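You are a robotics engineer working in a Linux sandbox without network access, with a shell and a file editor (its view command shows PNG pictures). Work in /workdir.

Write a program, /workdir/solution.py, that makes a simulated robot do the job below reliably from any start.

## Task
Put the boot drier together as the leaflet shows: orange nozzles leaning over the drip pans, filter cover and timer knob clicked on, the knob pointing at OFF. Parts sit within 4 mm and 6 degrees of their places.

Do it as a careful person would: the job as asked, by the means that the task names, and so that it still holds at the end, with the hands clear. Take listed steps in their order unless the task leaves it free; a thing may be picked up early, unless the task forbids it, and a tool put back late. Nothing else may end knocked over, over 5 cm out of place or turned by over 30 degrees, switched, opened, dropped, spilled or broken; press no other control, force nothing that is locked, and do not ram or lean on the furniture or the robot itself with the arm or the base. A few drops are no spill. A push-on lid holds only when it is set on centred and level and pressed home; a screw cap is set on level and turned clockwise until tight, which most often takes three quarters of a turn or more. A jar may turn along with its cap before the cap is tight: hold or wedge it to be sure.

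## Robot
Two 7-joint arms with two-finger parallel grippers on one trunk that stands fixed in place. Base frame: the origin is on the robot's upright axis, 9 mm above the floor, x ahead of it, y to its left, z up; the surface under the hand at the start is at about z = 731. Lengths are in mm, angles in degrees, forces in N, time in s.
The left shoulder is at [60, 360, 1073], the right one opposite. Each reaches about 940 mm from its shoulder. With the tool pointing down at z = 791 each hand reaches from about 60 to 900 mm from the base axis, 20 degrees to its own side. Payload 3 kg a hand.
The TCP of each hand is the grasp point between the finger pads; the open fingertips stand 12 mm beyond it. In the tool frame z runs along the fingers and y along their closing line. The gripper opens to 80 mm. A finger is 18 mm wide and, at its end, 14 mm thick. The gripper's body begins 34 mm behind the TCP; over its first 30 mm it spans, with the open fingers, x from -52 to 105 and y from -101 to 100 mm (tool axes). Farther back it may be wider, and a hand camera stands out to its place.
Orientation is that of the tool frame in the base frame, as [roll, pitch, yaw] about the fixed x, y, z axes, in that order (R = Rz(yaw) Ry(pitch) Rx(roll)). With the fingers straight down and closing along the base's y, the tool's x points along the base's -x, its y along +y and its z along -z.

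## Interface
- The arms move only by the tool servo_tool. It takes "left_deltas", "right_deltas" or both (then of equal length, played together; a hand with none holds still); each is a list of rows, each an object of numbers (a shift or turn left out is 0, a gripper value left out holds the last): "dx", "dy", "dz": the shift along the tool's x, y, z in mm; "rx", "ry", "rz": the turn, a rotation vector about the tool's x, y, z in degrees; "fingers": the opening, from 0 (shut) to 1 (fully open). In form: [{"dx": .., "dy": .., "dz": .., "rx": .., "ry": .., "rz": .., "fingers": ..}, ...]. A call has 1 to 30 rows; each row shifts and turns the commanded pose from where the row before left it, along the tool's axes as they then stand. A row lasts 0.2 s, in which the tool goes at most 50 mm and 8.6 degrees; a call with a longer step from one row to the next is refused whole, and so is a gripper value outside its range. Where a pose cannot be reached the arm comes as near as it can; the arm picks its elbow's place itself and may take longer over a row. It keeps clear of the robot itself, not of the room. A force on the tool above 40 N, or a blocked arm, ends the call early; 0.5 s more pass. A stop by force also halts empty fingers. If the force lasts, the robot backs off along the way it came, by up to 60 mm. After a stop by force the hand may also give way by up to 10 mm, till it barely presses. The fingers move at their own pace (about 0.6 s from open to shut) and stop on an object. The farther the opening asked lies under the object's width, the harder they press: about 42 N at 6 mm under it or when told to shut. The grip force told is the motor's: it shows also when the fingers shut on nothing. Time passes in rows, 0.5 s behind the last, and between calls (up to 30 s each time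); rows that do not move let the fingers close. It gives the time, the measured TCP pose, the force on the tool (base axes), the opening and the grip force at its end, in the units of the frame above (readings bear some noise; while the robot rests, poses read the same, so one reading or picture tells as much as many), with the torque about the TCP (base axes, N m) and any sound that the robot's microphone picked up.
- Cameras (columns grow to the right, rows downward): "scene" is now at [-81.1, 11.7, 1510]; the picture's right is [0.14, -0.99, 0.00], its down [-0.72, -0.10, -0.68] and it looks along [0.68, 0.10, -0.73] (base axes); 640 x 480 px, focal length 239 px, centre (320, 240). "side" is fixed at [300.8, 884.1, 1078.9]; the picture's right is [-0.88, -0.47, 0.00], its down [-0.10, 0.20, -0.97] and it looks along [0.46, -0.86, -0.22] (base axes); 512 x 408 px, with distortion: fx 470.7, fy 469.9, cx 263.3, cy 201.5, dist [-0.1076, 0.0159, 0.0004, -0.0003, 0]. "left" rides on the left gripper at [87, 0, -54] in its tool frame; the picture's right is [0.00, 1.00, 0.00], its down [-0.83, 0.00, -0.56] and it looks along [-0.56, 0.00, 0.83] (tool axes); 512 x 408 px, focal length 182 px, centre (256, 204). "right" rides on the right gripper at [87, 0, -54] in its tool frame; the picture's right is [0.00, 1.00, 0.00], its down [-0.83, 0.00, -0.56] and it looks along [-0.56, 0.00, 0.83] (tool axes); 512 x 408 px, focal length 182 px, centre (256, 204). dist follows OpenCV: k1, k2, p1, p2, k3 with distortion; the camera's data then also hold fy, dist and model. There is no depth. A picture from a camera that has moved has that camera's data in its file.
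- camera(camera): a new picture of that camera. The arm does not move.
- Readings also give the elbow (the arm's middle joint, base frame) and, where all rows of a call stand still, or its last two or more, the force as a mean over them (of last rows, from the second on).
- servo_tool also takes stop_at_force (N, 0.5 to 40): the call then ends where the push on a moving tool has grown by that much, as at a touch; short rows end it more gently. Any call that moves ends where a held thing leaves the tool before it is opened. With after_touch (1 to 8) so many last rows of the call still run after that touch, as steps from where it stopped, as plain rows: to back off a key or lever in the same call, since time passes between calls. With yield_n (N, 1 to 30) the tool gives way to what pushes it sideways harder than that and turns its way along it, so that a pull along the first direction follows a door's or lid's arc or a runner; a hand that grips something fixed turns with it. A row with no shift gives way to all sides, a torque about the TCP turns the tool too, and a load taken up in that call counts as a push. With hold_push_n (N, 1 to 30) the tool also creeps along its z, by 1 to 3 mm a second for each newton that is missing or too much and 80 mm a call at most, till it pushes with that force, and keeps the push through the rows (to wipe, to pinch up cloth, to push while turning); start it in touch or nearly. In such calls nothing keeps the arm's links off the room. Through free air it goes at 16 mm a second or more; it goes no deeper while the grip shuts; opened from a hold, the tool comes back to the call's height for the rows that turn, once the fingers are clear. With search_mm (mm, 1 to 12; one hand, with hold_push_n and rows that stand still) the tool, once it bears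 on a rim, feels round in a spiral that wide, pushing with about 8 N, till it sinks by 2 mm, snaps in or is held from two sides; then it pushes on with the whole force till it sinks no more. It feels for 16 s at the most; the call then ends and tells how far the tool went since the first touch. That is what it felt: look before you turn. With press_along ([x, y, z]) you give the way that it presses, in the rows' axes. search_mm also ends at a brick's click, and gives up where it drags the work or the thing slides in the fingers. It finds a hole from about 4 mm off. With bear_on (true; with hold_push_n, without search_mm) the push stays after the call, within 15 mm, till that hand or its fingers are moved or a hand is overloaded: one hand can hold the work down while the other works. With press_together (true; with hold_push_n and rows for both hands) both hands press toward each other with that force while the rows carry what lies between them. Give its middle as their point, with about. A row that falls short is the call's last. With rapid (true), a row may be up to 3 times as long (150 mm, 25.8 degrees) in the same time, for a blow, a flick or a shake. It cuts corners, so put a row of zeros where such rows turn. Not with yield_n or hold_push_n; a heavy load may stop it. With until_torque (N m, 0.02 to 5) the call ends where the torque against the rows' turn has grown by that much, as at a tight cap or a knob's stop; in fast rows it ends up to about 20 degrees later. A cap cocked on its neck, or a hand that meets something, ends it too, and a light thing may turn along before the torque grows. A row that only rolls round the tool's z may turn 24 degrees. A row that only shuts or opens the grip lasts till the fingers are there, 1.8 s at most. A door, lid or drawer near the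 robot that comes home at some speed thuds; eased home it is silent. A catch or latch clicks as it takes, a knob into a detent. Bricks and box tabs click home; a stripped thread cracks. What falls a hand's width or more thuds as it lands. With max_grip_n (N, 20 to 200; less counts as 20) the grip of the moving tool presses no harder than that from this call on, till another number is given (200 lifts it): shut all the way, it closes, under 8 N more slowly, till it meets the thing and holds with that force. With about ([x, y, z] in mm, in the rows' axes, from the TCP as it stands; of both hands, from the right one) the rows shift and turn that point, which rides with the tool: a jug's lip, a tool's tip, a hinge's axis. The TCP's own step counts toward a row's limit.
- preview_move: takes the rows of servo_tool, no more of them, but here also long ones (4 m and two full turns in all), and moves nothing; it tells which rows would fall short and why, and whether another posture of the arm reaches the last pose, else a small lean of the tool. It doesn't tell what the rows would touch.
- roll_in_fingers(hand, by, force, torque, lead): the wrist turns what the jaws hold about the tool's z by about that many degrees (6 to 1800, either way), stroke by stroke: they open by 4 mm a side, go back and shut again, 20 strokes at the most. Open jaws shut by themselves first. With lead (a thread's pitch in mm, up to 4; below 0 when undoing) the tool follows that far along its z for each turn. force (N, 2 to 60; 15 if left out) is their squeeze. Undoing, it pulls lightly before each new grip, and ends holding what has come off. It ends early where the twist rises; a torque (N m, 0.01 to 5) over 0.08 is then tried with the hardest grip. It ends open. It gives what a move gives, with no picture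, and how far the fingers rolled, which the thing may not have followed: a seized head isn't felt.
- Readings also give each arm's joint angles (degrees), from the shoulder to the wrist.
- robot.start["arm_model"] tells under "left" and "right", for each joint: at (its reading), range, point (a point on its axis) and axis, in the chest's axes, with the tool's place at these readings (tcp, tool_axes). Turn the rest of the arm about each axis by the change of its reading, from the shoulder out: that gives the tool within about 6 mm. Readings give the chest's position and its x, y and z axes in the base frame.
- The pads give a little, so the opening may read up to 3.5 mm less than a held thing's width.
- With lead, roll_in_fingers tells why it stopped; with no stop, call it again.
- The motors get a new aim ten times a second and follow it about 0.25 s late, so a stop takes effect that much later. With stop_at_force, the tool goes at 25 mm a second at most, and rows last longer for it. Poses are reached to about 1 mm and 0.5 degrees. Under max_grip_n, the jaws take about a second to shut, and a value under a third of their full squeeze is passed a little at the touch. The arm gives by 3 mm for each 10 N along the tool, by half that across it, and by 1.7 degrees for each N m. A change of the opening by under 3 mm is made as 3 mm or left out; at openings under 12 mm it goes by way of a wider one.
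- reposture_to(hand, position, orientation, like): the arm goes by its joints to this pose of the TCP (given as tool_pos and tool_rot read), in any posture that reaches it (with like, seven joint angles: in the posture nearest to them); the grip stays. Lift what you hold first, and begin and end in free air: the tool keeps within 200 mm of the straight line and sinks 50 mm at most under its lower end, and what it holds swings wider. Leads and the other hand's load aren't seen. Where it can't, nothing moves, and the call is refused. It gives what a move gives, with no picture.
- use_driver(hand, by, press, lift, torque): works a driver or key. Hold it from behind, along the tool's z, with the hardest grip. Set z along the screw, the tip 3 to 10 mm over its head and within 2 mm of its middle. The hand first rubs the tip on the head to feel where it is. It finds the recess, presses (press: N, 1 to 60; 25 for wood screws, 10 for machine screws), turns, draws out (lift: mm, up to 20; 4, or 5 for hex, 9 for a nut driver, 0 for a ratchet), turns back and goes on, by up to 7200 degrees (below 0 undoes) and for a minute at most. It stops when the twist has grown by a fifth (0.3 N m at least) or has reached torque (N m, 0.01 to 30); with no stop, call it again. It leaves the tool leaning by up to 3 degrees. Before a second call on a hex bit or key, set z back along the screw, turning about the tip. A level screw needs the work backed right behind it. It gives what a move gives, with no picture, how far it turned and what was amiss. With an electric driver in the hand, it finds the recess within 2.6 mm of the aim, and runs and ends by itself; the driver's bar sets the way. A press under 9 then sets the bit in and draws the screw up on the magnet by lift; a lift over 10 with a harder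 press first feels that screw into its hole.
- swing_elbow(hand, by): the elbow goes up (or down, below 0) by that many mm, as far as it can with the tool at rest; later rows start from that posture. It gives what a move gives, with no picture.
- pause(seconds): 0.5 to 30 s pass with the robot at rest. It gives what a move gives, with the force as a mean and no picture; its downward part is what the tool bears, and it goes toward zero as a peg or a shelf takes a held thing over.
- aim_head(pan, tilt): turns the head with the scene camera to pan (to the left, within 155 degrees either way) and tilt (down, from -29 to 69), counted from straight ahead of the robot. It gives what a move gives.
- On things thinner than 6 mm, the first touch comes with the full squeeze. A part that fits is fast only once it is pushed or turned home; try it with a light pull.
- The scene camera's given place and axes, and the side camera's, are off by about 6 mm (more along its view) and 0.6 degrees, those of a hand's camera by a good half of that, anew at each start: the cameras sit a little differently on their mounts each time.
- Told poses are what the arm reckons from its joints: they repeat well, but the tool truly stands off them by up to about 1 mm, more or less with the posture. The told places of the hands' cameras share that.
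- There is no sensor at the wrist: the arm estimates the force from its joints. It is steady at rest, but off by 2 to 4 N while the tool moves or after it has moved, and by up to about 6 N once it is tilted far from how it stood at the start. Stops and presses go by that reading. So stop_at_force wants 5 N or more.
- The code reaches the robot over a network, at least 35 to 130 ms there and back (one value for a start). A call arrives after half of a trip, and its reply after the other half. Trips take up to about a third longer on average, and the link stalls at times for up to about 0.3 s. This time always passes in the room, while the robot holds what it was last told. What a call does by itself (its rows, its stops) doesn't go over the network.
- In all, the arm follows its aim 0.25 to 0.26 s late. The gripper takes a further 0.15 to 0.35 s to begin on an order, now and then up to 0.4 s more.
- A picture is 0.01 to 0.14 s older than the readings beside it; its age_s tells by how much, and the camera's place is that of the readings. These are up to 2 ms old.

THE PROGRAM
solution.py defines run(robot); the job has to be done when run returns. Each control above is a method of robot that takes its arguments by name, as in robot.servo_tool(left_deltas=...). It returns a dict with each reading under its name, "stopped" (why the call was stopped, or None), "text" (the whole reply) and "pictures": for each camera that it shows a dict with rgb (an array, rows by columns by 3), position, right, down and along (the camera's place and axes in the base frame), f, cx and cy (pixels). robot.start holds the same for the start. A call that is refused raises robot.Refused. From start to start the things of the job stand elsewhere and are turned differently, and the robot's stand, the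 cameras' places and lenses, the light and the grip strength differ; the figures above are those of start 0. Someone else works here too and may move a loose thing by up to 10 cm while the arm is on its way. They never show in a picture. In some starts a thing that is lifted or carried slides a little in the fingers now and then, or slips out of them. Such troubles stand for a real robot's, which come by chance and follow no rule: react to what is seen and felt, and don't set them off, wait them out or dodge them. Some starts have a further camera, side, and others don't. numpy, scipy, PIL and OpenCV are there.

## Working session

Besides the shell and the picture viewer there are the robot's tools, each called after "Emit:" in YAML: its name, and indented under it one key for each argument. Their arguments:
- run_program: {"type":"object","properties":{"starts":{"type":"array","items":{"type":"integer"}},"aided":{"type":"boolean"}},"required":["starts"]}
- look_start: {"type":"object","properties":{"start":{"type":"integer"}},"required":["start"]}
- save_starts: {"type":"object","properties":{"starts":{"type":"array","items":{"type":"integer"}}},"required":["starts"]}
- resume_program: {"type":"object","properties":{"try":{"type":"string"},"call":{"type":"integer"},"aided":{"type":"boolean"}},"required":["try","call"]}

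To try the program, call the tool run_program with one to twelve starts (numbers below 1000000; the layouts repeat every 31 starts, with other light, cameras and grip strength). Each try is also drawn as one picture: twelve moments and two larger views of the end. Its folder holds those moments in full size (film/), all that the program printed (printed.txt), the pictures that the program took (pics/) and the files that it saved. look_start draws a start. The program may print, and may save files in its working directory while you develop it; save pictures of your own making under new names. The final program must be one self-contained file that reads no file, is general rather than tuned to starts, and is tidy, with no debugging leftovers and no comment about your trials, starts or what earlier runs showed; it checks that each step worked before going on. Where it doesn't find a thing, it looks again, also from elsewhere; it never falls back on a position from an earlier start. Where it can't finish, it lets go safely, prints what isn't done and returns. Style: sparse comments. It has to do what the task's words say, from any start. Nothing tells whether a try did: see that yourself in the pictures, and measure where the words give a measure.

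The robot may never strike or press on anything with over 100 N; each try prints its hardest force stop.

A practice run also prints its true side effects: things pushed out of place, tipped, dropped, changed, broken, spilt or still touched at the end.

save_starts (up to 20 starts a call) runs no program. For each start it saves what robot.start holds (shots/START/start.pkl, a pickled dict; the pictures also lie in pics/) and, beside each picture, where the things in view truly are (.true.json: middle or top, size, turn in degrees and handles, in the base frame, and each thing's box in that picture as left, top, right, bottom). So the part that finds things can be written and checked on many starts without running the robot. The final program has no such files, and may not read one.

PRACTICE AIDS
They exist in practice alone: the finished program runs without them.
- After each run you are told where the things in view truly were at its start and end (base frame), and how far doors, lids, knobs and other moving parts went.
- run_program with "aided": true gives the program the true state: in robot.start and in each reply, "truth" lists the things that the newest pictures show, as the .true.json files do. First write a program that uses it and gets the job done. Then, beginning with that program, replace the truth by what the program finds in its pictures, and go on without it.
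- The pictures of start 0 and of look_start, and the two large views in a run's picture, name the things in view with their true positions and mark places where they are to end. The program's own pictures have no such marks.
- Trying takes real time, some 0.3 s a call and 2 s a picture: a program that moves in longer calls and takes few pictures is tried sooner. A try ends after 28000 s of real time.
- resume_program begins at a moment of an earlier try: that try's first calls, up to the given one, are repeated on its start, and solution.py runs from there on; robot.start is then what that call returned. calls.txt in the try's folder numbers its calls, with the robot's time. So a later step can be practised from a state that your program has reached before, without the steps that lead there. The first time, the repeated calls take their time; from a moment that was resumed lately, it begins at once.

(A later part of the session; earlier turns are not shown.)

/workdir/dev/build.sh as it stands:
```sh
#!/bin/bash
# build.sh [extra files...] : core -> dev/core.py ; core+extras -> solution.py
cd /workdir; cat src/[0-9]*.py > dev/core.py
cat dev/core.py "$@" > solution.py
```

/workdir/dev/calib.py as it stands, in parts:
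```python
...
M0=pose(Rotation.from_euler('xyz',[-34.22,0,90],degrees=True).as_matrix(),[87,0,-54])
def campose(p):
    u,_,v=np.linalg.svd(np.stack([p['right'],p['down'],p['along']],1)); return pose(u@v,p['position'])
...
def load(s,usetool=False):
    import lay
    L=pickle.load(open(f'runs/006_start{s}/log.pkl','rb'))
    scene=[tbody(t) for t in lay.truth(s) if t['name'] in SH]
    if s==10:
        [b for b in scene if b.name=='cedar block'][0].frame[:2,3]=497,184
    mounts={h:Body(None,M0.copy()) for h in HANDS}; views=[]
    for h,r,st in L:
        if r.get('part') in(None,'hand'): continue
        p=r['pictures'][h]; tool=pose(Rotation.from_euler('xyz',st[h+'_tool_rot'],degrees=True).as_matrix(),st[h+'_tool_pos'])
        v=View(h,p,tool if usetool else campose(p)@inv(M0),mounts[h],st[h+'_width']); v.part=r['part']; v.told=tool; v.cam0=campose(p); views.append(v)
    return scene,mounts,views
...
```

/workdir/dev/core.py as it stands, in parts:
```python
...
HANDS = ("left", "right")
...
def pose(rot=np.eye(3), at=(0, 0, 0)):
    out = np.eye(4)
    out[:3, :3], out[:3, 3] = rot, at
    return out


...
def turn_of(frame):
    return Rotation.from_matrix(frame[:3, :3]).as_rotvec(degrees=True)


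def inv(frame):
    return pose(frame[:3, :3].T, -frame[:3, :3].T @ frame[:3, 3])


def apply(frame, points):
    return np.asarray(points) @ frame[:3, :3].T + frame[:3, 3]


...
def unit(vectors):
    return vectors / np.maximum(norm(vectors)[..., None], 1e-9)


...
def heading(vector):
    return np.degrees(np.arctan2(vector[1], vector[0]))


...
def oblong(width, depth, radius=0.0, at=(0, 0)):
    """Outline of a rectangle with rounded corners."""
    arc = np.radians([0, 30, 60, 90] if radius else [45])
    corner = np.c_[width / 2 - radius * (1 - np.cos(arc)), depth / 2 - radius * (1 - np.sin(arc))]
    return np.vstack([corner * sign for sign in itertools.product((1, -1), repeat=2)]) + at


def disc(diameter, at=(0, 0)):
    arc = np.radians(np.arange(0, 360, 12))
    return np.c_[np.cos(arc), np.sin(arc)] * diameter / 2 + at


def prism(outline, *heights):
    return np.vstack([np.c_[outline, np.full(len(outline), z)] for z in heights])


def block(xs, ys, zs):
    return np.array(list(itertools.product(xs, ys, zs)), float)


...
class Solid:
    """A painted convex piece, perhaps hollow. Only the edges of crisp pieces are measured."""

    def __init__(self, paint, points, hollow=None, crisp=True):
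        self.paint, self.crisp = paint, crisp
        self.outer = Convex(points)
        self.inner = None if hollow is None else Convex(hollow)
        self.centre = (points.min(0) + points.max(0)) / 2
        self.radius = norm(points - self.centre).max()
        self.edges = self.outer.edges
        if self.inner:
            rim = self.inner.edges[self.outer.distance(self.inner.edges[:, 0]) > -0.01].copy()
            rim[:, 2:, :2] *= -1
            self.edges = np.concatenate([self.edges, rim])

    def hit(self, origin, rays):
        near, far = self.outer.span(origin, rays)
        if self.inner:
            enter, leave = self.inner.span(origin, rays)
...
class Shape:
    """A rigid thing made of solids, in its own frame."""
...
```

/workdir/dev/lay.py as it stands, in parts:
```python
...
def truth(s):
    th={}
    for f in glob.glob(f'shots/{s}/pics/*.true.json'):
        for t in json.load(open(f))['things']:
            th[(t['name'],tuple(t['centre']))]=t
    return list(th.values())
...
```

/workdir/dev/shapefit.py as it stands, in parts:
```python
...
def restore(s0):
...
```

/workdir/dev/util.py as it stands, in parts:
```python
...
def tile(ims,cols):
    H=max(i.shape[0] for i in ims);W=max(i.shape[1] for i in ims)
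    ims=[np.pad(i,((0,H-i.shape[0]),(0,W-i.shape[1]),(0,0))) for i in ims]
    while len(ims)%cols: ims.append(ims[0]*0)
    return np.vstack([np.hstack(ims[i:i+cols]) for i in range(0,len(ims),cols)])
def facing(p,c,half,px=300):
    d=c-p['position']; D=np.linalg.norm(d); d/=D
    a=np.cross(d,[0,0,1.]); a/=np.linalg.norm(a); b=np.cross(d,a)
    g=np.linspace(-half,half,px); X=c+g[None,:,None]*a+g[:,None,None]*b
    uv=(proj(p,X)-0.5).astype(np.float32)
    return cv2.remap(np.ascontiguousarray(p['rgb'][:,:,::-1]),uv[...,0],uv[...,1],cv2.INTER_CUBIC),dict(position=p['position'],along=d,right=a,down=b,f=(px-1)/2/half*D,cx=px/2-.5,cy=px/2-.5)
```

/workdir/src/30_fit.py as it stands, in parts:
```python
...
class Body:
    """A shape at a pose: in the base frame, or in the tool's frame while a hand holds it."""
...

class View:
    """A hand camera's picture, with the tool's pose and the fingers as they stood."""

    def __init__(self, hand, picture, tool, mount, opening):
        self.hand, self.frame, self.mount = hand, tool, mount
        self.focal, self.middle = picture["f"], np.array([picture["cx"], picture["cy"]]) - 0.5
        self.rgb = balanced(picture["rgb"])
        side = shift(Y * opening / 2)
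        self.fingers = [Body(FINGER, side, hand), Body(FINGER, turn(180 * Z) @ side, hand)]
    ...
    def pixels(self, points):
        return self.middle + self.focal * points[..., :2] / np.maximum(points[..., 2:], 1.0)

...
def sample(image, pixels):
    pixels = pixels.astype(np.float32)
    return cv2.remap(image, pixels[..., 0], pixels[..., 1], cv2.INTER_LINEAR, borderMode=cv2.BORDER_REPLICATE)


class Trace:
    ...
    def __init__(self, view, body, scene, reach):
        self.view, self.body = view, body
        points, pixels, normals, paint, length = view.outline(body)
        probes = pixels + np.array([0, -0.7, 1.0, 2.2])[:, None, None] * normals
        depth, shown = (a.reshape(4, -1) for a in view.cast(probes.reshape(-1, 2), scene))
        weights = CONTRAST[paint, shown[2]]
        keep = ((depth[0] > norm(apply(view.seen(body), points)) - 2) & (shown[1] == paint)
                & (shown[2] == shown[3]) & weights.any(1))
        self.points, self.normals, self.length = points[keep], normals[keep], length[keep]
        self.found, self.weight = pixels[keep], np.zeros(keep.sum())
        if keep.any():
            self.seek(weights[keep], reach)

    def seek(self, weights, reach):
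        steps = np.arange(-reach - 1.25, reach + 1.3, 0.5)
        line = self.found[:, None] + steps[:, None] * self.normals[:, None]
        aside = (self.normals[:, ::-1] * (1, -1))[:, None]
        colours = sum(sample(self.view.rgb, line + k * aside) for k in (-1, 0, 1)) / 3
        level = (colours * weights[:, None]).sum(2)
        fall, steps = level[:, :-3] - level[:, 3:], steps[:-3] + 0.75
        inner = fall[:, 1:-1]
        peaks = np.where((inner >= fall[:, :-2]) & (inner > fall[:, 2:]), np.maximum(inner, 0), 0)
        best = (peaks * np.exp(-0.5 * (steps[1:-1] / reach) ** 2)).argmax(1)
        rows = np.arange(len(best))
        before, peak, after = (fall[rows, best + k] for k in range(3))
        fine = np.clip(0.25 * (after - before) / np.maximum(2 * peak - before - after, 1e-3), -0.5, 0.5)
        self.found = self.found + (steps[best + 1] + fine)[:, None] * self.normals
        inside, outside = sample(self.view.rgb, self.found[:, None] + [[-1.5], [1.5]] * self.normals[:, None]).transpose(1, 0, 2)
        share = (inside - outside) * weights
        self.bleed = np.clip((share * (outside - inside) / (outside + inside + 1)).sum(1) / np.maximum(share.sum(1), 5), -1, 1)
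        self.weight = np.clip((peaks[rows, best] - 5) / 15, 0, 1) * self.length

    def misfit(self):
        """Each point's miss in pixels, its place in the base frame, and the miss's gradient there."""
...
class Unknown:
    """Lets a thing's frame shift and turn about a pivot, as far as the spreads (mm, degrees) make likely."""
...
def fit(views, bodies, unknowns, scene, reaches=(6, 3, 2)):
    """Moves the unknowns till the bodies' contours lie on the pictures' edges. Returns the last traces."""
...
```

View /workdir/pics/lay0.png

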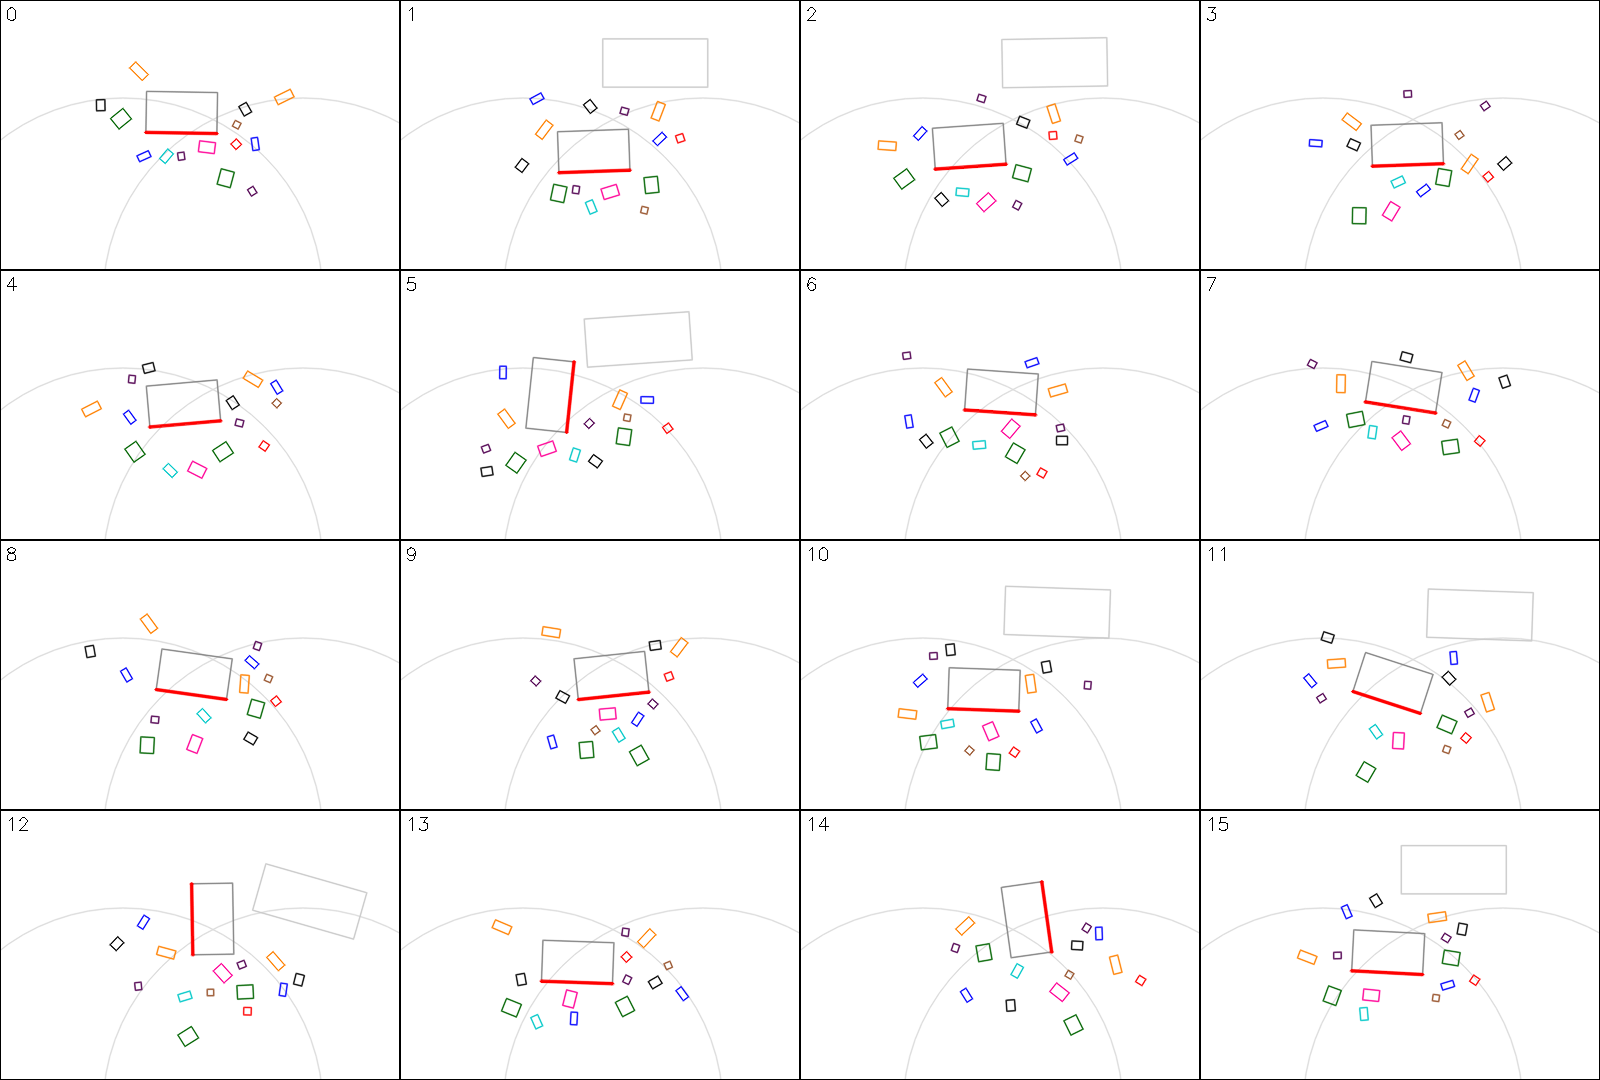

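View /workdir/pics/lay1.png

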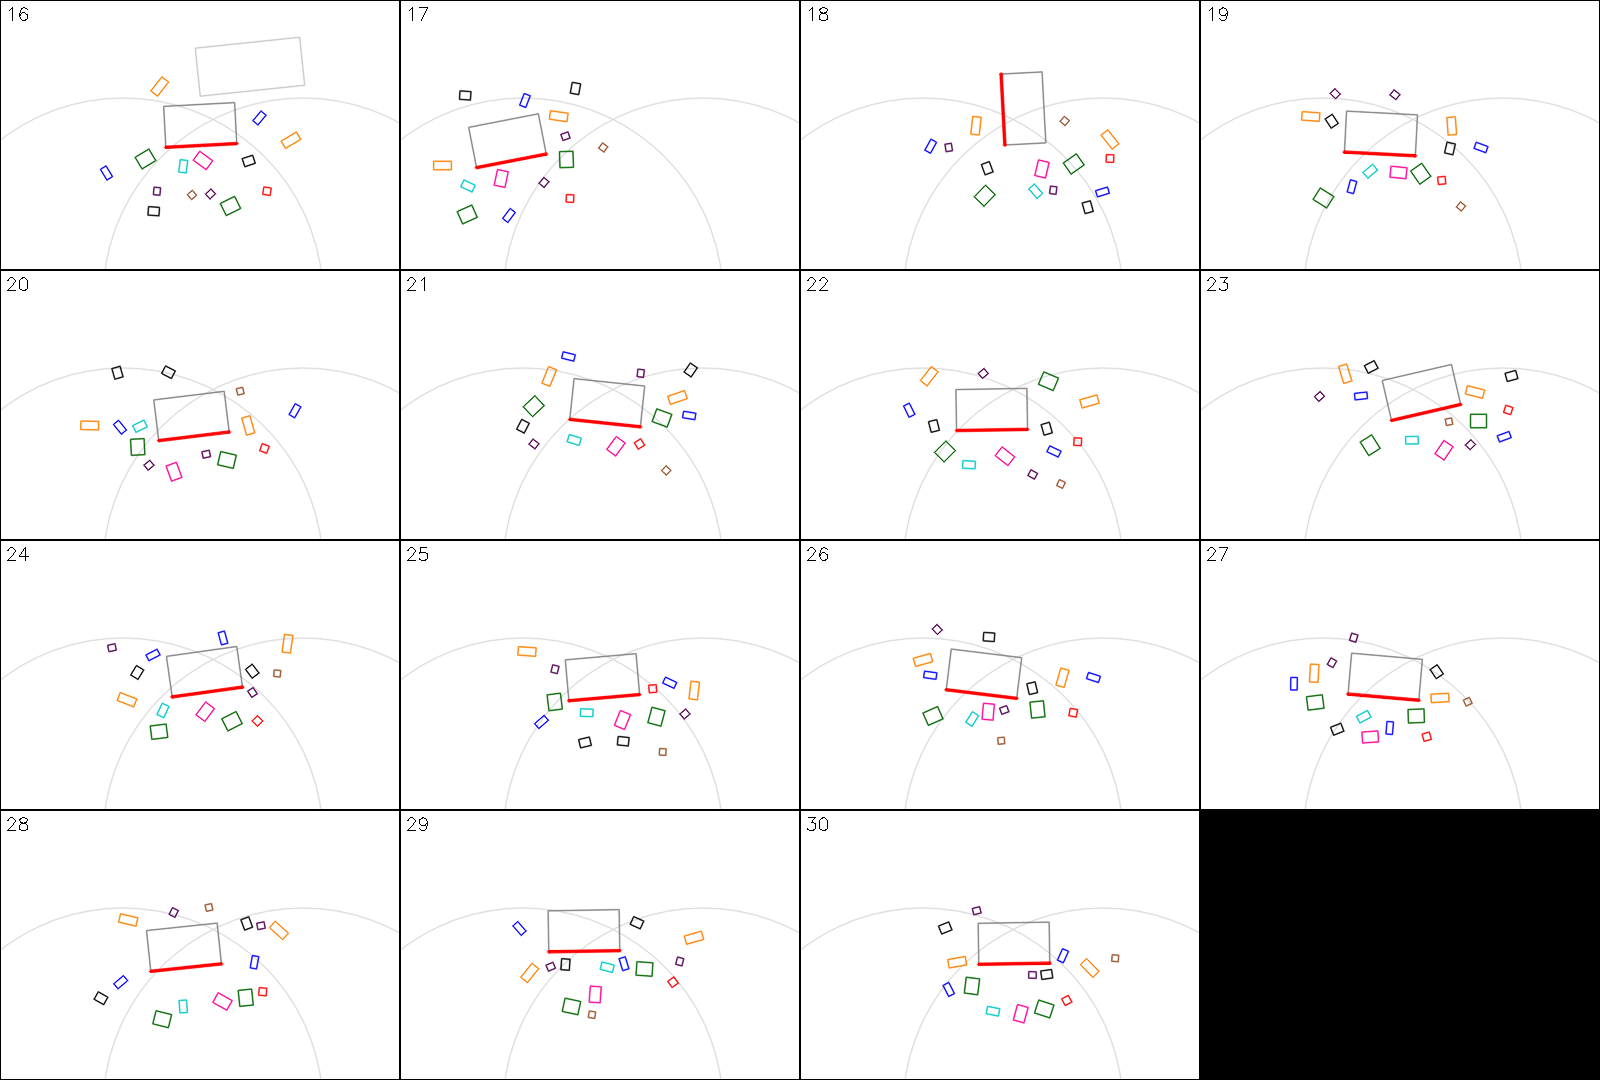

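```bash
cd /workdir && ls pics; python3 -c "
import pickle,json
d=pickle.load(open('shots/0/start.pkl','rb'))
print(d.keys()); print(json.dumps(d['arm_model']))
print({k:(v if k!='rgb' else v.shape) for k,v in d['pictures']['scene'].items()})
"; cat shots/0/pics/*scene.true.json | head -c 1200
```

```text
all_left0.png
all_left1.png
all_scene0.png
all_scene1.png
lay0.png
lay1.png
m1.png
m2.png
m3.png
dict_keys(['stopped', 'text', 'clock', 'left_tool_pos', 'left_tool_rot', 'left_ft_force', 'left_ft_torque', 'left_width', 'left_grasp_force', 'left_joint angles', 'left_elbow', 'right_tool_pos', 'right_tool_rot', 'right_ft_force', 'right_ft_torque', 'right_width', 'right_grasp_force', 'right_joint angles', 'right_elbow', 'chest position', 'chest axes', 'head pan, tilt', 'pictures', 'arm_model'])
{"left": {"at": [12.22, -7.03, 5.49, 126.76, 0.8, 60.25, 17.31], "range": [[-164.0, 164.0], [-99.0, 99.0], [-164.0, 164.0], [6.0, 174.0], [-164.0, 164.0], [-33.0, 179.0], [-209.0, 119.0]], "point": [[60.0, 360.0, 0.0], [60.0, 360.0, 0.0], [22.2, 368.2, 313.6], [100.2, 343.2, 323.7], [457.2, 230.9, 204.7], [457.2, 230.9, 204.7], [541.2, 204.7, 97.7]], "axis": [[0.0, 0.0, -1.0], [0.2118, 0.9773, 0.0], [0.1197, -0.0259, -0.9925], [0.3036, 0.9527, 0.0117], [-0.8289, 0.2581, 0.4963], [0.2971, 0.9549, -0.0004], [0.0002, 0.0003, 1.0]], "slides": [false, false, false, false, false, false, false], "tcp": [541.2, 204.7, -2.3], "tool_axes": [[-1.0, -0.0005, 0.0002], [-0.0005, 1.0, -0.0003], [-0.0002, -0.0003, -1.0]]}, "right": {"at": [12.71, 1.51, 4.47, 117.8, -0.1, 60.7, 17.22], "range": [[-164.0, 164.0], [-99.0, 99.0], [-164.0, 164.0], [6.0, 174.0], [-164.0, 164.0], [-33.0, 179.0], [-209.0, 119.0]], "point": [[60.0, -360.0, 0.0], [60.0, -360.0, 0.0], [68.1, -358.2, 315.9], [146.9, -333.8, 313.7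], [505.4, -222.7, 197.7], [505.4, -222.7, 197.7], [589.4, -196.6, 90.7]], "axis": [[0.0, 0.0, 1.0], [-0.22, 0.9755, 0.0], [0.0258, 0.0058, 0.9997], [-0.2953, 0.9554, 0.0021], [0.8328, 0.2585, -0.4895], [-0.2961, 0.9552, 0.0006], [-0.0002, 0.0006, -1.0]], "slides": [false, false, false, false, false, false, false], "tcp": [589.4, -196.6, -9.3], "tool_axes": [[-1.0, -0.0001, 0.0002], [-0.0001, 1.0, 0.0006], [-0.0002, 0.0006, -1.0]]}}
{'position': array([ -81.1,   11.7, 1510. ]), 'right': array([ 0.1392, -0.9903,  0.    ]), 'down': array([-0.7237, -0.1017, -0.6825]), 'along': array([ 0.6759,  0.095 , -0.7308]), 'f': 239.0, 'cx': 320.0, 'cy': 240.0, 'age_s': 0.037, 'rgb': (480, 640, 3)}
{"time_s": 0.0, "things": [{"name": "drier unit", "centre": [802.0, 125.0, 767.0], "size": [284.0, 164.0, 71.0], "yaw": -91.0, "tilt": 0, "foot_top_z": [731.0, 802.0], "box": [288, 193, 351, 229]}, {"name": "boot duct", "centre": [831.0, 449.0, 779.0], "size": [34.0, 44.0, 95.0], "yaw": -89.0, "tilt": 0, "foot_top_z": [731.0, 826.0], "box": [251, 187, 263, 208]}, {"name": "boot nozzle", "centre": [967.0, 296.0, 776.0], "size": [34.0, 71.0, 90.0], "yaw": -45.0, "tilt": 0, "foot_top_z": [731.0, 821.0], "box": [287, 180, 298, 193]}, {"name": "glove duct", "centre": [627.0, 127.0, 759.0], "size": [30.0, 26.0, 55.0], "yaw": -172.0, "tilt": 0, "foot_top_z": [731.0, 786.0], "box": [312, 230, 318, 243]}, {"name": "glove paddle", "centre": [627.0, 276.0, 777.0], "size": [50.0, 26.0, 92.0], "yaw": -66.0, "tilt": 0, "foot_top_z": [731.0, 823.0], "box": [275, 221, 287, 239]}, {"name": "drip pan", "centre": [777.0, 368.0, 740.0], "size": [54.0, 64.0, 18.0], "yaw": -141.0, "tilt": 0, "foot_top_z": [731.0, 749.0], "box": [263, 206, 279, 219]}, {"name": "boot duct", "centre": [815.0, -129.0, 779.0], "size":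 [34.0, 44.0, 95.0], "yaw": -61.0, "tilt": 0, "foot_top_z": [731.0, 826.0], "box": [367, 199
```

```bash
cd /workdir && export OMP_NUM_THREADS=1 && cat > dev/t1.py <<'E'
import sys; sys.path.insert(0,'dev')
from shapefit import *
ims=[]
for s in (10,12,14,16):
    scene,mounts,views=restore(s)
    for h in HANDS:
        V=[v for v in views if v.hand==h]
        if not V: continue
        D=np.array([np.r_[(inv(v.told)@v.cam0)[:3,3],turn_of(inv(v.told)@v.cam0@inv(M0))] for v in V])
        print(s,h,len(V),np.median(D,0),D.std(0),mounts[h].frame[:3,3],sorted(set(round(v.fingers[0].frame[1,3]*2) for v in V)))
        if s in(10,16):
            v=V[3]; im=cv2.resize(np.clip(v.rgb[230:370,150:362,::-1]*1.3,0,255).astype(np.uint8),None,fx=3.5,fy=3.5,interpolation=cv2.INTER_CUBIC); ims.append(im)
cv2.imwrite('pics/m1.png',tile(ims,2))
E
python3 dev/t1.py
```

```text
10 left 40 [ 86.34   0.6  -53.2    0.01   0.     0.02] [0.39 0.25 0.25 0.05 0.05 0.06] [ 83.43  -1.71 -54.73] [80]
10 right 32 [ 87.66  -1.01 -53.01   0.02   0.03   0.02] [0.38 0.34 0.22 0.05 0.06 0.07] [ 85.68   2.03 -52.51] [80]
12 left 36 [ 86.35   0.55 -53.3   -0.02  -0.02   0.07] [0.23 0.22 0.17 0.06 0.05 0.03] [ 87.07  -2.25 -55.16] [80]
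14 left 24 [ 86.29   0.56 -53.26   0.01   0.01   0.03] [0.26 0.17 0.21 0.04 0.05 0.05] [ 84.48   2.03 -49.  ] [80]
14 right 24 [ 87.59  -0.95 -52.92   0.    -0.01   0.02] [0.22 0.27 0.24 0.05 0.04 0.05] [ 84.25  -0.07 -48.87] [80]
16 left 12 [ 85.65   0.71 -52.43  -0.01  -0.01   0.02] [0.38 0.43 0.32 0.05 0.07 0.08] [ 90.03  -0.04 -63.08] [80]
16 right 24 [ 87.69  -0.91 -53.    -0.01  -0.01   0.03] [0.54 0.41 0.28 0.04 0.06 0.08] [ 83.38   0.68 -49.93] [80]
```

View /workdir/pics/m1.png

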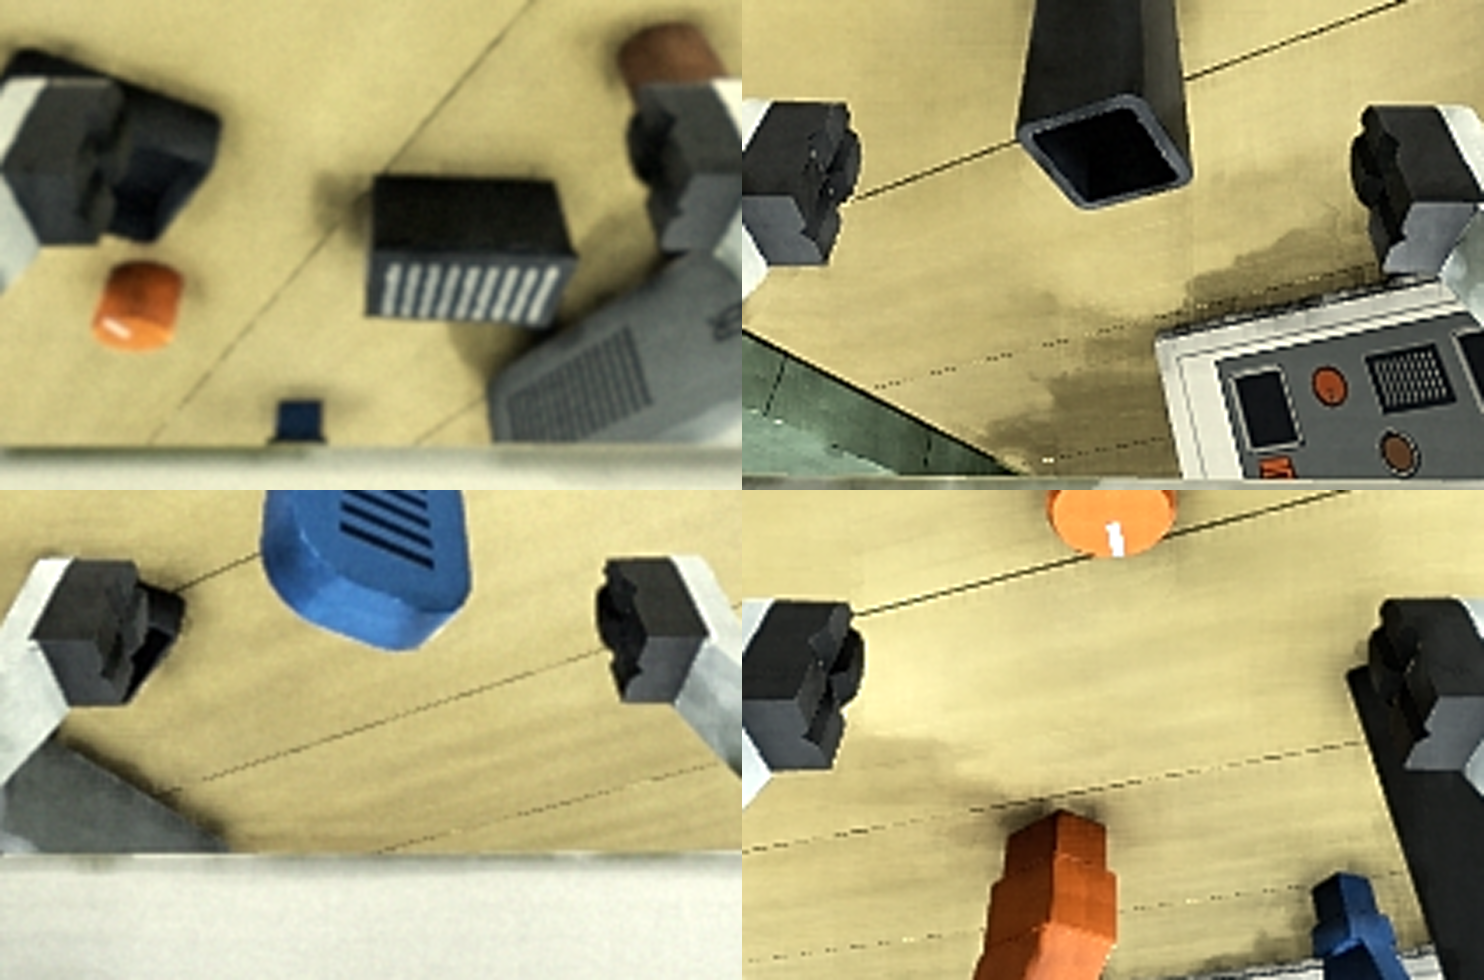

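```bash
cd /workdir && export OMP_NUM_THREADS=1 && cat > dev/t2.py <<'E'
import sys; sys.path.insert(0,'dev')
from shapefit import *
from scipy.optimize import least_squares
data=[];ims=[]
for s in (10,12,14,16):
    scene,mounts,views=restore(s); st=pickle.load(open(f'shots/{s}/start.pkl','rb'))
    for h in HANDS:
        V=[v for v in views if v.hand==h]
        if not V: continue
        tool=pose(Rotation.from_euler('xyz',st[h+'_tool_rot'],degrees=True).as_matrix(),st[h+'_tool_pos'])
        told=inv(tool)@campose(st['pictures'][h]); M=told@inv(M0)@mounts[h].frame
        med=np.median([v.rgb for v in V],axis=0).astype(np.float32)
        print(s,h,told[:3,3],M[:3,3],turn_of(M@inv(told)),V[0].fingers[0].frame[1,3]*2)
        data.append((M,med))
pickle.dump(data,open('dev/fingers.pkl','wb'))
for M,med in data[:6]:
    im=cv2.resize(np.clip(med[230:330,130:382,::-1]*1.3,0,255).astype(np.uint8),None,fx=6,fy=6,interpolation=cv2.INTER_CUBIC)
    for sg in(1,-1):
        for p in block((-8.8,8.8),(41.5*sg,50*sg),(-7,10)):
            c=apply(inv(M),p); q=(np.array([255.5,203.5])+182.5*c[:2]/c[2]-[130,230]+.5)*6
            cv2.circle(im,tuple(q.astype(int)),3,(0,0,255),-1)
    ims.append(np.hstack([im[:,:480],im[:,-480:]])[:,:])
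cv2.imwrite('pics/m1.png',cv2.resize(tile(ims,2),None,fx=.75,fy=.75,interpolation=cv2.INTER_AREA))
E
python3 dev/t2.py
```

```text
10 left [ 86.02   0.69 -53.3 ] [ 82.45  -1.02 -54.03] [-0.02 -0.05 -0.28] 80.0
10 right [ 87.7  -0.9 -53.2] [ 86.38   1.13 -51.71] [ 0.4  -0.22 -0.12] 80.0
12 left [ 86.1   0.5 -53.3] [ 86.18  -1.75 -54.47] [0.09 0.14 0.06] 80.0
14 left [ 86.4   0.3 -53. ] [ 83.88   2.33 -48.  ] [-0.11  0.51 -0.05] 79.9
14 right [ 87.69  -0.9  -53.15] [ 84.94  -0.98 -48.01] [ 0.12  0.03 -0.03] 79.9
16 left [ 85.7    0.35 -52.6 ] [ 88.73   0.31 -61.68] [-0.24 -0.2   0.17] 80.2
16 right [ 87.7  -1.3 -53.4] [ 84.09  -0.61 -49.32] [-0.06 -0.15  0.24] 80.2
```

View /workdir/pics/m1.png

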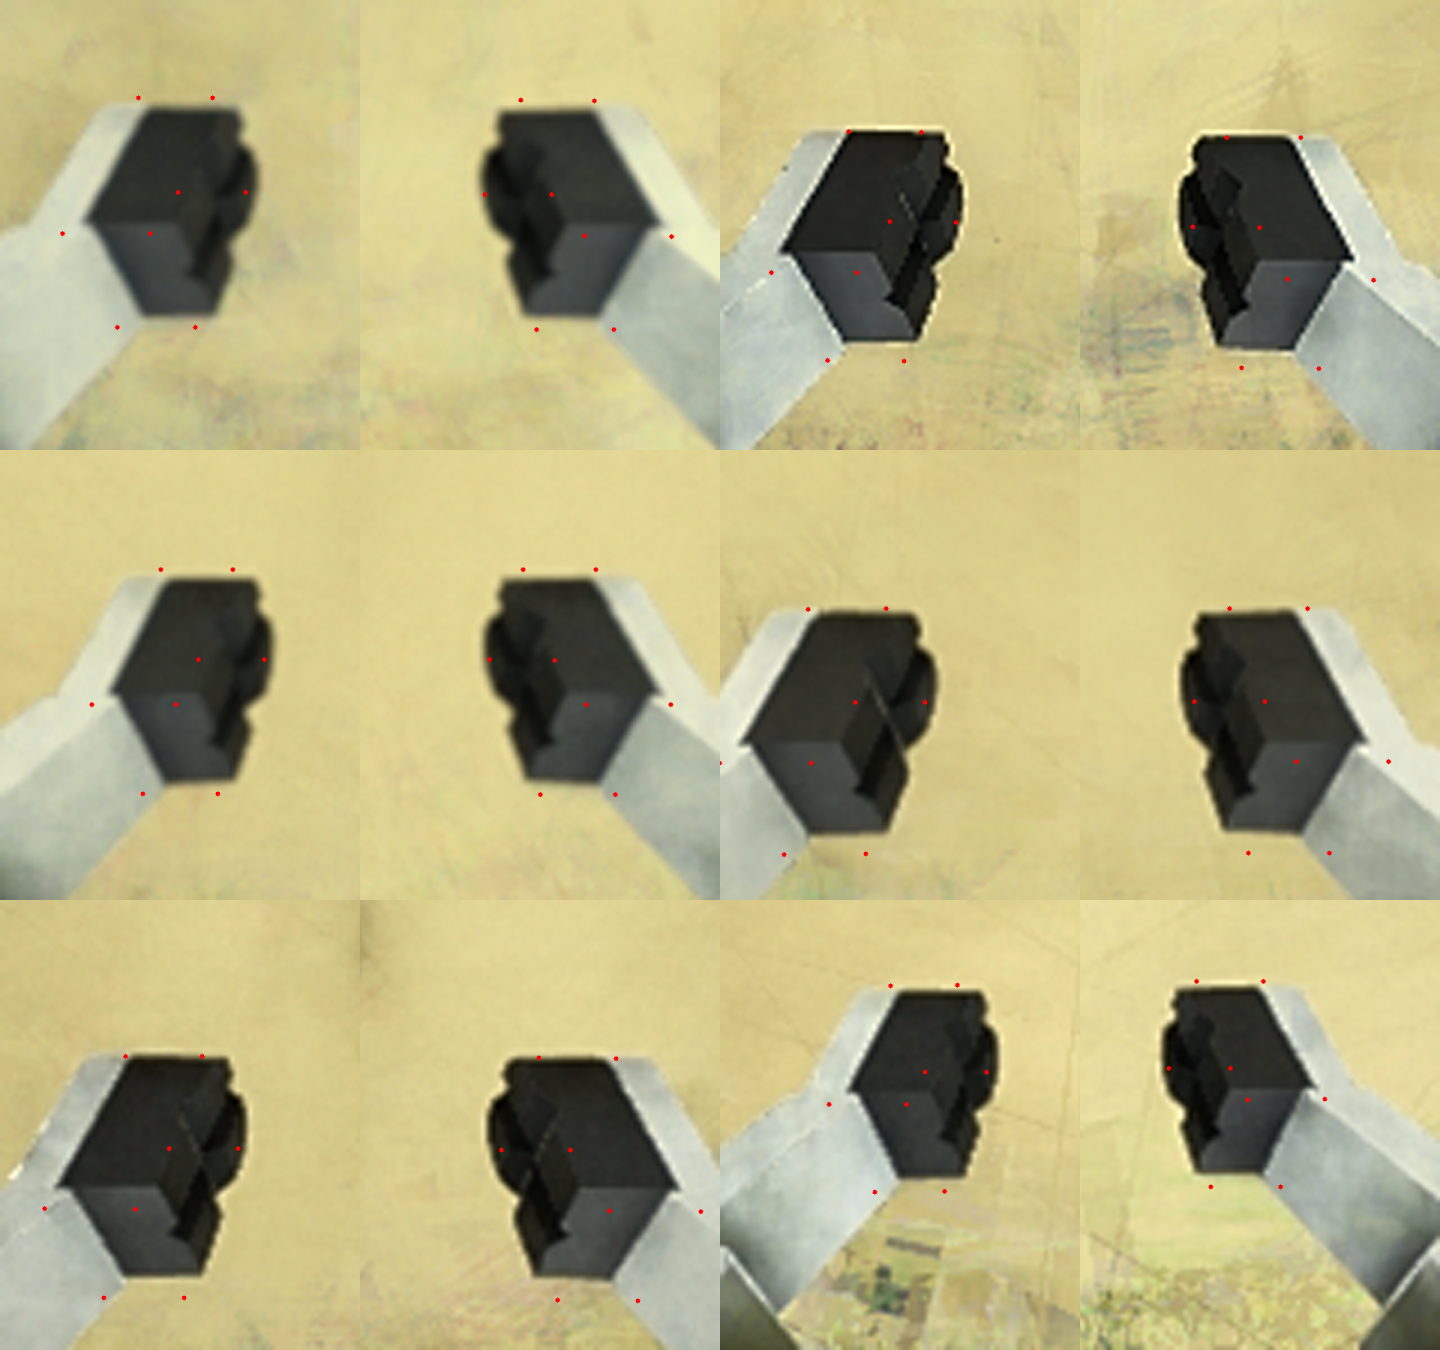

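```bash
cd /workdir && export OMP_NUM_THREADS=1 && mkdir -p old && cp -r src old/src1 && cp dev/core.py old/core1.py && cat > src/20_shapes.py <<'E'
# ---------------------------------------------------------------- the kit and the hand

TABLE, DARK, GREY, WHITE, ORANGE, BLUE, BROWN, VAGUE = range(8)
DECK = 52.3
BOOT_PORTS, GLOVE_PORTS = [(-110, 48), (110, 48)], [(-38, 54), (38, 54)]
PAN_BEDS = [(-105, -38), (105, -38)]
FILTER_BED, CEDAR_CUP, SPINDLE = (-30, -42), (0, 8), (40, -46)


def stripes(paint, size, places, height):
    return [Solid(paint, prism(oblong(*size, 0, at), height, height + 0.2), bevel=0) for at in places]


def sleeve(outside, inside, *heights, paint=DARK):
    return Solid(paint, prism(outside, *heights), prism(inside, *heights), crisp=paint != VAGUE)


def horn(radius=2.3):
    rings = [(16.3, 19.9, 39), (17.3, -20, 40), (13.7, -24.7, 87.1), (13.7, -40, 87.1), (14.4, -45.6, 82.2)]
    return np.array([[side * (x - radius + radius * np.cos(up)), y + radius * np.sin(up) * np.cos(around),
                      z + radius * np.sin(up) * np.sin(around)] for x, y, z in rings for side in (-1, 1)
                     for up in np.radians([20, 55, 90]) for around in np.radians(np.arange(0, 360, 30))])


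UNIT = Shape(
    [Solid(GREY, np.vstack([prism(oblong(282, 164, 5.5), 0), prism(oblong(283.8, 163.8, 5.5), DECK - 3.3),
                            prism(oblong(277.2, 157.2, 5.5), DECK)])),
     sleeve(oblong(57.6, 37.7, 4, FILTER_BED), oblong(49.3, 29.7, 0, FILTER_BED), DECK, DECK + 10.2),
     sleeve(disc(33.9, CEDAR_CUP), disc(25, CEDAR_CUP), DECK, DECK + 10.5),
     Solid(VAGUE, prism(disc(6, SPINDLE), DECK, DECK + 10), crisp=False)]
    + [Solid(DARK, prism(oblong(27.7, 37.7, 0, at), DECK, DECK + 17.3)) for at in BOOT_PORTS]
    + [Solid(DARK, prism(oblong(23.7, 19.7, 0, at), DECK, DECK + 15.3)) for at in GLOVE_PORTS]
    + [sleeve(oblong(63, 73, 5, at), oblong(55, 65, 2, at), DECK, DECK + 5, paint=VAGUE) for at in PAN_BEDS])
FILTER = Shape([Solid(WHITE, prism(oblong(50, 30), 0, 22))])
COVER = Shape([sleeve(oblong(64, 44, 4.3), oblong(59, 39), 0, 26), Solid(DARK, prism(oblong(64, 44), 26, 28))]
              + stripes(GREY, (2.25, 32), [(x, 0) for x in range(-24, 25, 6)], 28))
KNOB = Shape([Solid(ORANGE, prism(disc(30), 0, 20))] + stripes(WHITE, (2.5, 10.8), [(0, 7.4)], 20))
CEDAR = Shape([Solid(BROWN, prism(disc(26), 0, 26))])
PAN = Shape([Solid(DARK, prism(oblong(54, 64, 5.1), 0, 18))])
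GLOVE_DUCT = Shape([Solid(DARK, prism(oblong(30, 26, 4), 0, 55))])
BOOT_DUCT = Shape([Solid(DARK, prism(oblong(34, 44, 4), 0, 95))])
BLADE = [(15.8, 26.8), (25, 47.4), (23.15, 76), (20.5, 84), (15, 89.1), (8, 91.2)]
PADDLE = Shape([Solid(BLUE, prism(oblong(23.7, 20), 0, 16)), Solid(BLUE, prism(oblong(30, 26), 16, 26.8)),
                Solid(BLUE, np.vstack([block((-x, x), (-8.3, 8.3), [z]) for x, z in BLADE]))])
NOZZLE = Shape([Solid(ORANGE, prism(oblong(27.8, 38), 0, 18)), Solid(ORANGE, prism(oblong(34, 44), 18, 41)),
                Solid(ORANGE, horn())] + stripes(DARK, (18.5, 2.4), [(0, -27.6), (0, -31.9), (0, -36.3)], 89.4))

FINGER = Shape([Solid(DARK, block((-8.8, 8.8), (1.5, 8.7), (-5, 9.3)), bevel=0),
                Solid(VAGUE, block((-9, 9), (-2, 1.5), (-5.2, 9.5)), crisp=False),
                Solid(GREY, block((-8.7, 8.7), (8.7, 12.5), (-4.9, 9.2)), crisp=False),
                Solid(GREY, np.vstack([block((-8.8, 8.8), (8.7, 14), [-5]), block((-10, 10), (18, 26), [-21])]),
                      crisp=False),
                Solid(VAGUE, np.vstack([block((-9.5, 9.5), (12.5, 15.5), (10, -5)),
                                        block((-11, 11), [28], [-21])]), crisp=False),
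                Solid(VAGUE, block((-11.5, 11.5), (9, 28), (-36, -21)), crisp=False)])
PALM = Shape([Solid(VAGUE, block((-21, 21), (-105, 105), (-100, -33)), crisp=False)])


E
python3 - <<'E'
import re
p='/workdir/src/10_geometry.py'; s=open(p).read()
s=s.replace('def __init__(self, paint, points, hollow=None, crisp=True):','def __init__(self, paint, points, hollow=None, crisp=True, bevel=1.3):')
s=s.replace('''            self.edges = np.concatenate([self.edges, rim])
''','''            self.edges = np.concatenate([self.edges, rim])
        outward = unit(self.edges[:, 2] + self.edges[:, 3])
        cosine = np.maximum((outward * self.edges[:, 2]).sum(1, keepdims=True), 0.6)
        self.edges[:, 0] -= outward * bevel * (1 / cosine - 1)
''')
open(p,'w').write(s)
p='/workdir/src/30_fit.py'; s=open(p).read()
a=s.index('        inside, outside = sample('); b=s.index('        self.weight = np.clip((peaks')
s=s[:a]+'''        inside, outside = (sample(self.view.rgb, (self.found + k * self.normals)[None])[0] for k in (-1.5, 1.5))
        share = (inside - outside) * weights
        darker = (share * (outside - inside) / (outside + inside + 1)).sum(1) / np.maximum(share.sum(1), 5)
        self.darker = np.clip(darker, -1, 1)
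        self.found += self.view.mount.bleed * self.darker[:, None] * self.normals
'''+s[b:]
s=s.replace('''        self.found, self.weight = pixels[keep], np.zeros(keep.sum())
''','''        self.found, self.weight, self.darker = pixels[keep], np.zeros(keep.sum()), np.zeros(keep.sum())
''')
s=s.replace('''class View:''','''class Mount:
    """A camera's pose on its hand, and how many pixels bright areas bleed into dark ones in its pictures."""

    def __init__(self, frame):
        self.frame, self.bleed = frame, 0.54


class View:''')
open(p,'w').write(s)
E
dev/build.sh; cat > dev/t3.py <<'E'
import sys; sys.path.insert(0,'dev')
from calib import *
import core
from scipy.optimize import least_squares
data=pickle.load(open('dev/fingers.pkl','rb'))
def mk(p):
    a0,a1,y0,y1,z0,z1=p
    FINGER.__init__([Solid(DARK,np.vstack([block((-a0,a0),(1.5,y0),[z0]),block((-a1,a1),(1.5,y1),[z1])]),bevel=0)]+FINGER.solids[1:])
p=np.array([8.8,8.8,8.7,8.7,-5,9.3])
views=[View('left',dict(f=182.5,cx=256,cy=204,rgb=med),pose(),Mount(M.copy()),80) for M,med in data]
T=[]
for v in views:
    u=Unknown(v.mount,(3,3,3,.01,.01,.01)); tr=fit([v],[],[u],[],(8,4,2,2)); T.append(tr)
    print(u.change[:3],[ (len(t.points),np.median(abs(t.misfit()[0])).round(2)) for t in tr])
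    v.mount.frame=u.start
def res(q):
    a0,a1,y0,y1,z0,z1=q[:6]; out=[q[6:]/.7*.3,(q[:2]-8.8)*3]
    for i,tr in enumerate(T):
        for t in tr:
            P=t.points; s=(P[:,2]+5)/14.3
            Q=np.c_[P[:,0]/8.8*(a0+s*(a1-a0)),1.5+(P[:,1]-1.5)/7.2*(y0+s*(y1-y0)-1.5),z0+s*(z1-z0)]
            Q=apply(inv(t.view.mount.frame),apply(t.body.frame,Q)+q[6+3*i:9+3*i])
            out.append(((t.view.pixels(Q)-t.found)*t.normals).sum(1))
    return np.concatenate(out)
r=least_squares(res,np.r_[p,np.zeros(21)],loss='soft_l1',f_scale=.3)
print(r.x[:6],r.x[6:].reshape(-1,3),np.median(abs(r.fun)))
E
python3 dev/t3.py
```

```text
[-0.54 -0.48  0.87] [(24, np.float64(0.4)), (24, np.float64(0.47))]
[-1.67  0.58  0.18] [(24, np.float64(0.12)), (24, np.float64(0.3))]
[-0.71 -0.25  0.9 ] [(24, np.float64(0.42)), (24, np.float64(0.39))]
[-0.52  0.13 -0.08] [(24, np.float64(0.52)), (24, np.float64(0.17))]
[-1.35  0.31  0.02] [(24, np.float64(0.16)), (24, np.float64(0.36))]
[-0.56 -0.31  0.32] [(24, np.float64(0.51)), (24, np.float64(0.51))]
[-1.2   0.33 -0.04] [(24, np.float64(0.19)), (24, np.float64(0.24))]
[ 9.76  8.72  8.86  9.25 -4.93  9.75] [[-0.23  0.47 -0.44]
 [ 0.77 -0.56 -0.01]
 [-0.13  0.29 -0.56]
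 [-0.35 -0.2   0.32]
 [ 0.47 -0.29  0.18]
 [-0.3   0.32  0.14]
 [ 0.3  -0.33  0.22]] 0.13605152523790562
```

```bash
cd /workdir && export OMP_NUM_THREADS=1 && python3 - <<'E'
p='/workdir/src/20_shapes.py'; s=open(p).read()
a=s.index('FINGER = Shape'); b=s.index('PALM = ')
s=s[:a]+'''FINGER = Shape([Solid(DARK, np.vstack([block((-9.75, 9.75), (1.5, 8.85), [-4.9]),
                                       block((-8.7, 8.7), (1.5, 9.25), [9.75])]), bevel=0)]
               + [Solid(paint, np.vstack(pieces), crisp=False) for paint, *pieces in [
                   (VAGUE, block((-10, 10), (-2, 1.5), (-5.2, 10))),
                   (GREY, block((-8.7, 8.7), (9, 12.5), (-4.8, 9.6))),
                   (GREY, block((-9.5, 9.5), (8.85, 14), [-4.9]), block((-10, 10), (18, 26), [-21])),
                   (VAGUE, block((-10, 10), (12.5, 15.5), (10, -5)), block((-11, 11), [28], [-21])),
                   (VAGUE, block((-11.5, 11.5), (9, 28), (-36, -21)))]])
'''+s[b:]
open(p,'w').write(s)
p='/workdir/dev/calib.py'; s=open(p).read()
s=s.replace("Body(None,M0.copy())","Mount(M0.copy())")
open(p,'w').write(s)
E
dev/build.sh; cat > dev/t4.py <<'E'
import sys; sys.path.insert(0,'dev')
from calib import *
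import lay
from util import facing
ims=[]
for s in (12,16,10):
    t=[t for t in lay.truth(s) if t['name']=='leaflet'][0]; print(t)
    L=pickle.load(open(f'runs/006_start{s}/log.pkl','rb')); c=np.array(t['centre']); C=[]
    for h,r,st in L:
        p=r['pictures'][h]; d=c-p['position']; q=np.array([d@p['right'],d@p['down']])/(d@p['along'])
        if d@p['along']>0 and abs(q[0])<.9 and -.8<q[1]<.35: C.append((heading(d),p))
    C.sort(key=lambda x:x[0]); print([int(x[0]) for x in C])
    for i in np.linspace(0,len(C)-1,4).astype(int) if C else []: ims.append(facing(C[i][1],c,300,380)[0])
cv2.imwrite('pics/m1.png',tile(ims,4))
E
python3 dev/t4.py
```

```text
{'name': 'leaflet', 'centre': [886.0, -387.0, 873.0], 'size': [420.0, 193.0, 265.0], 'yaw': -106.0, 'tilt': 0, 'foot_top_z': [740.0, 1006.0], 'box': [0, 226, 114, 360]}
[]
{'name': 'leaflet', 'centre': [985.0, -148.0, 869.0], 'size': [420.0, 193.0, 265.0], 'yaw': -84.0, 'tilt': 0, 'foot_top_z': [737.0, 1002.0], 'box': [27, 261, 218, 335]}
[]
{'name': 'leaflet', 'centre': [963.0, -177.0, 882.0], 'size': [420.0, 193.0, 265.0], 'yaw': -92.0, 'tilt': 0, 'foot_top_z': [750.0, 1015.0], 'box': [0, 267, 189, 357]}
[-48, -48, -48, -48, -48, -48, -48, -48]
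```

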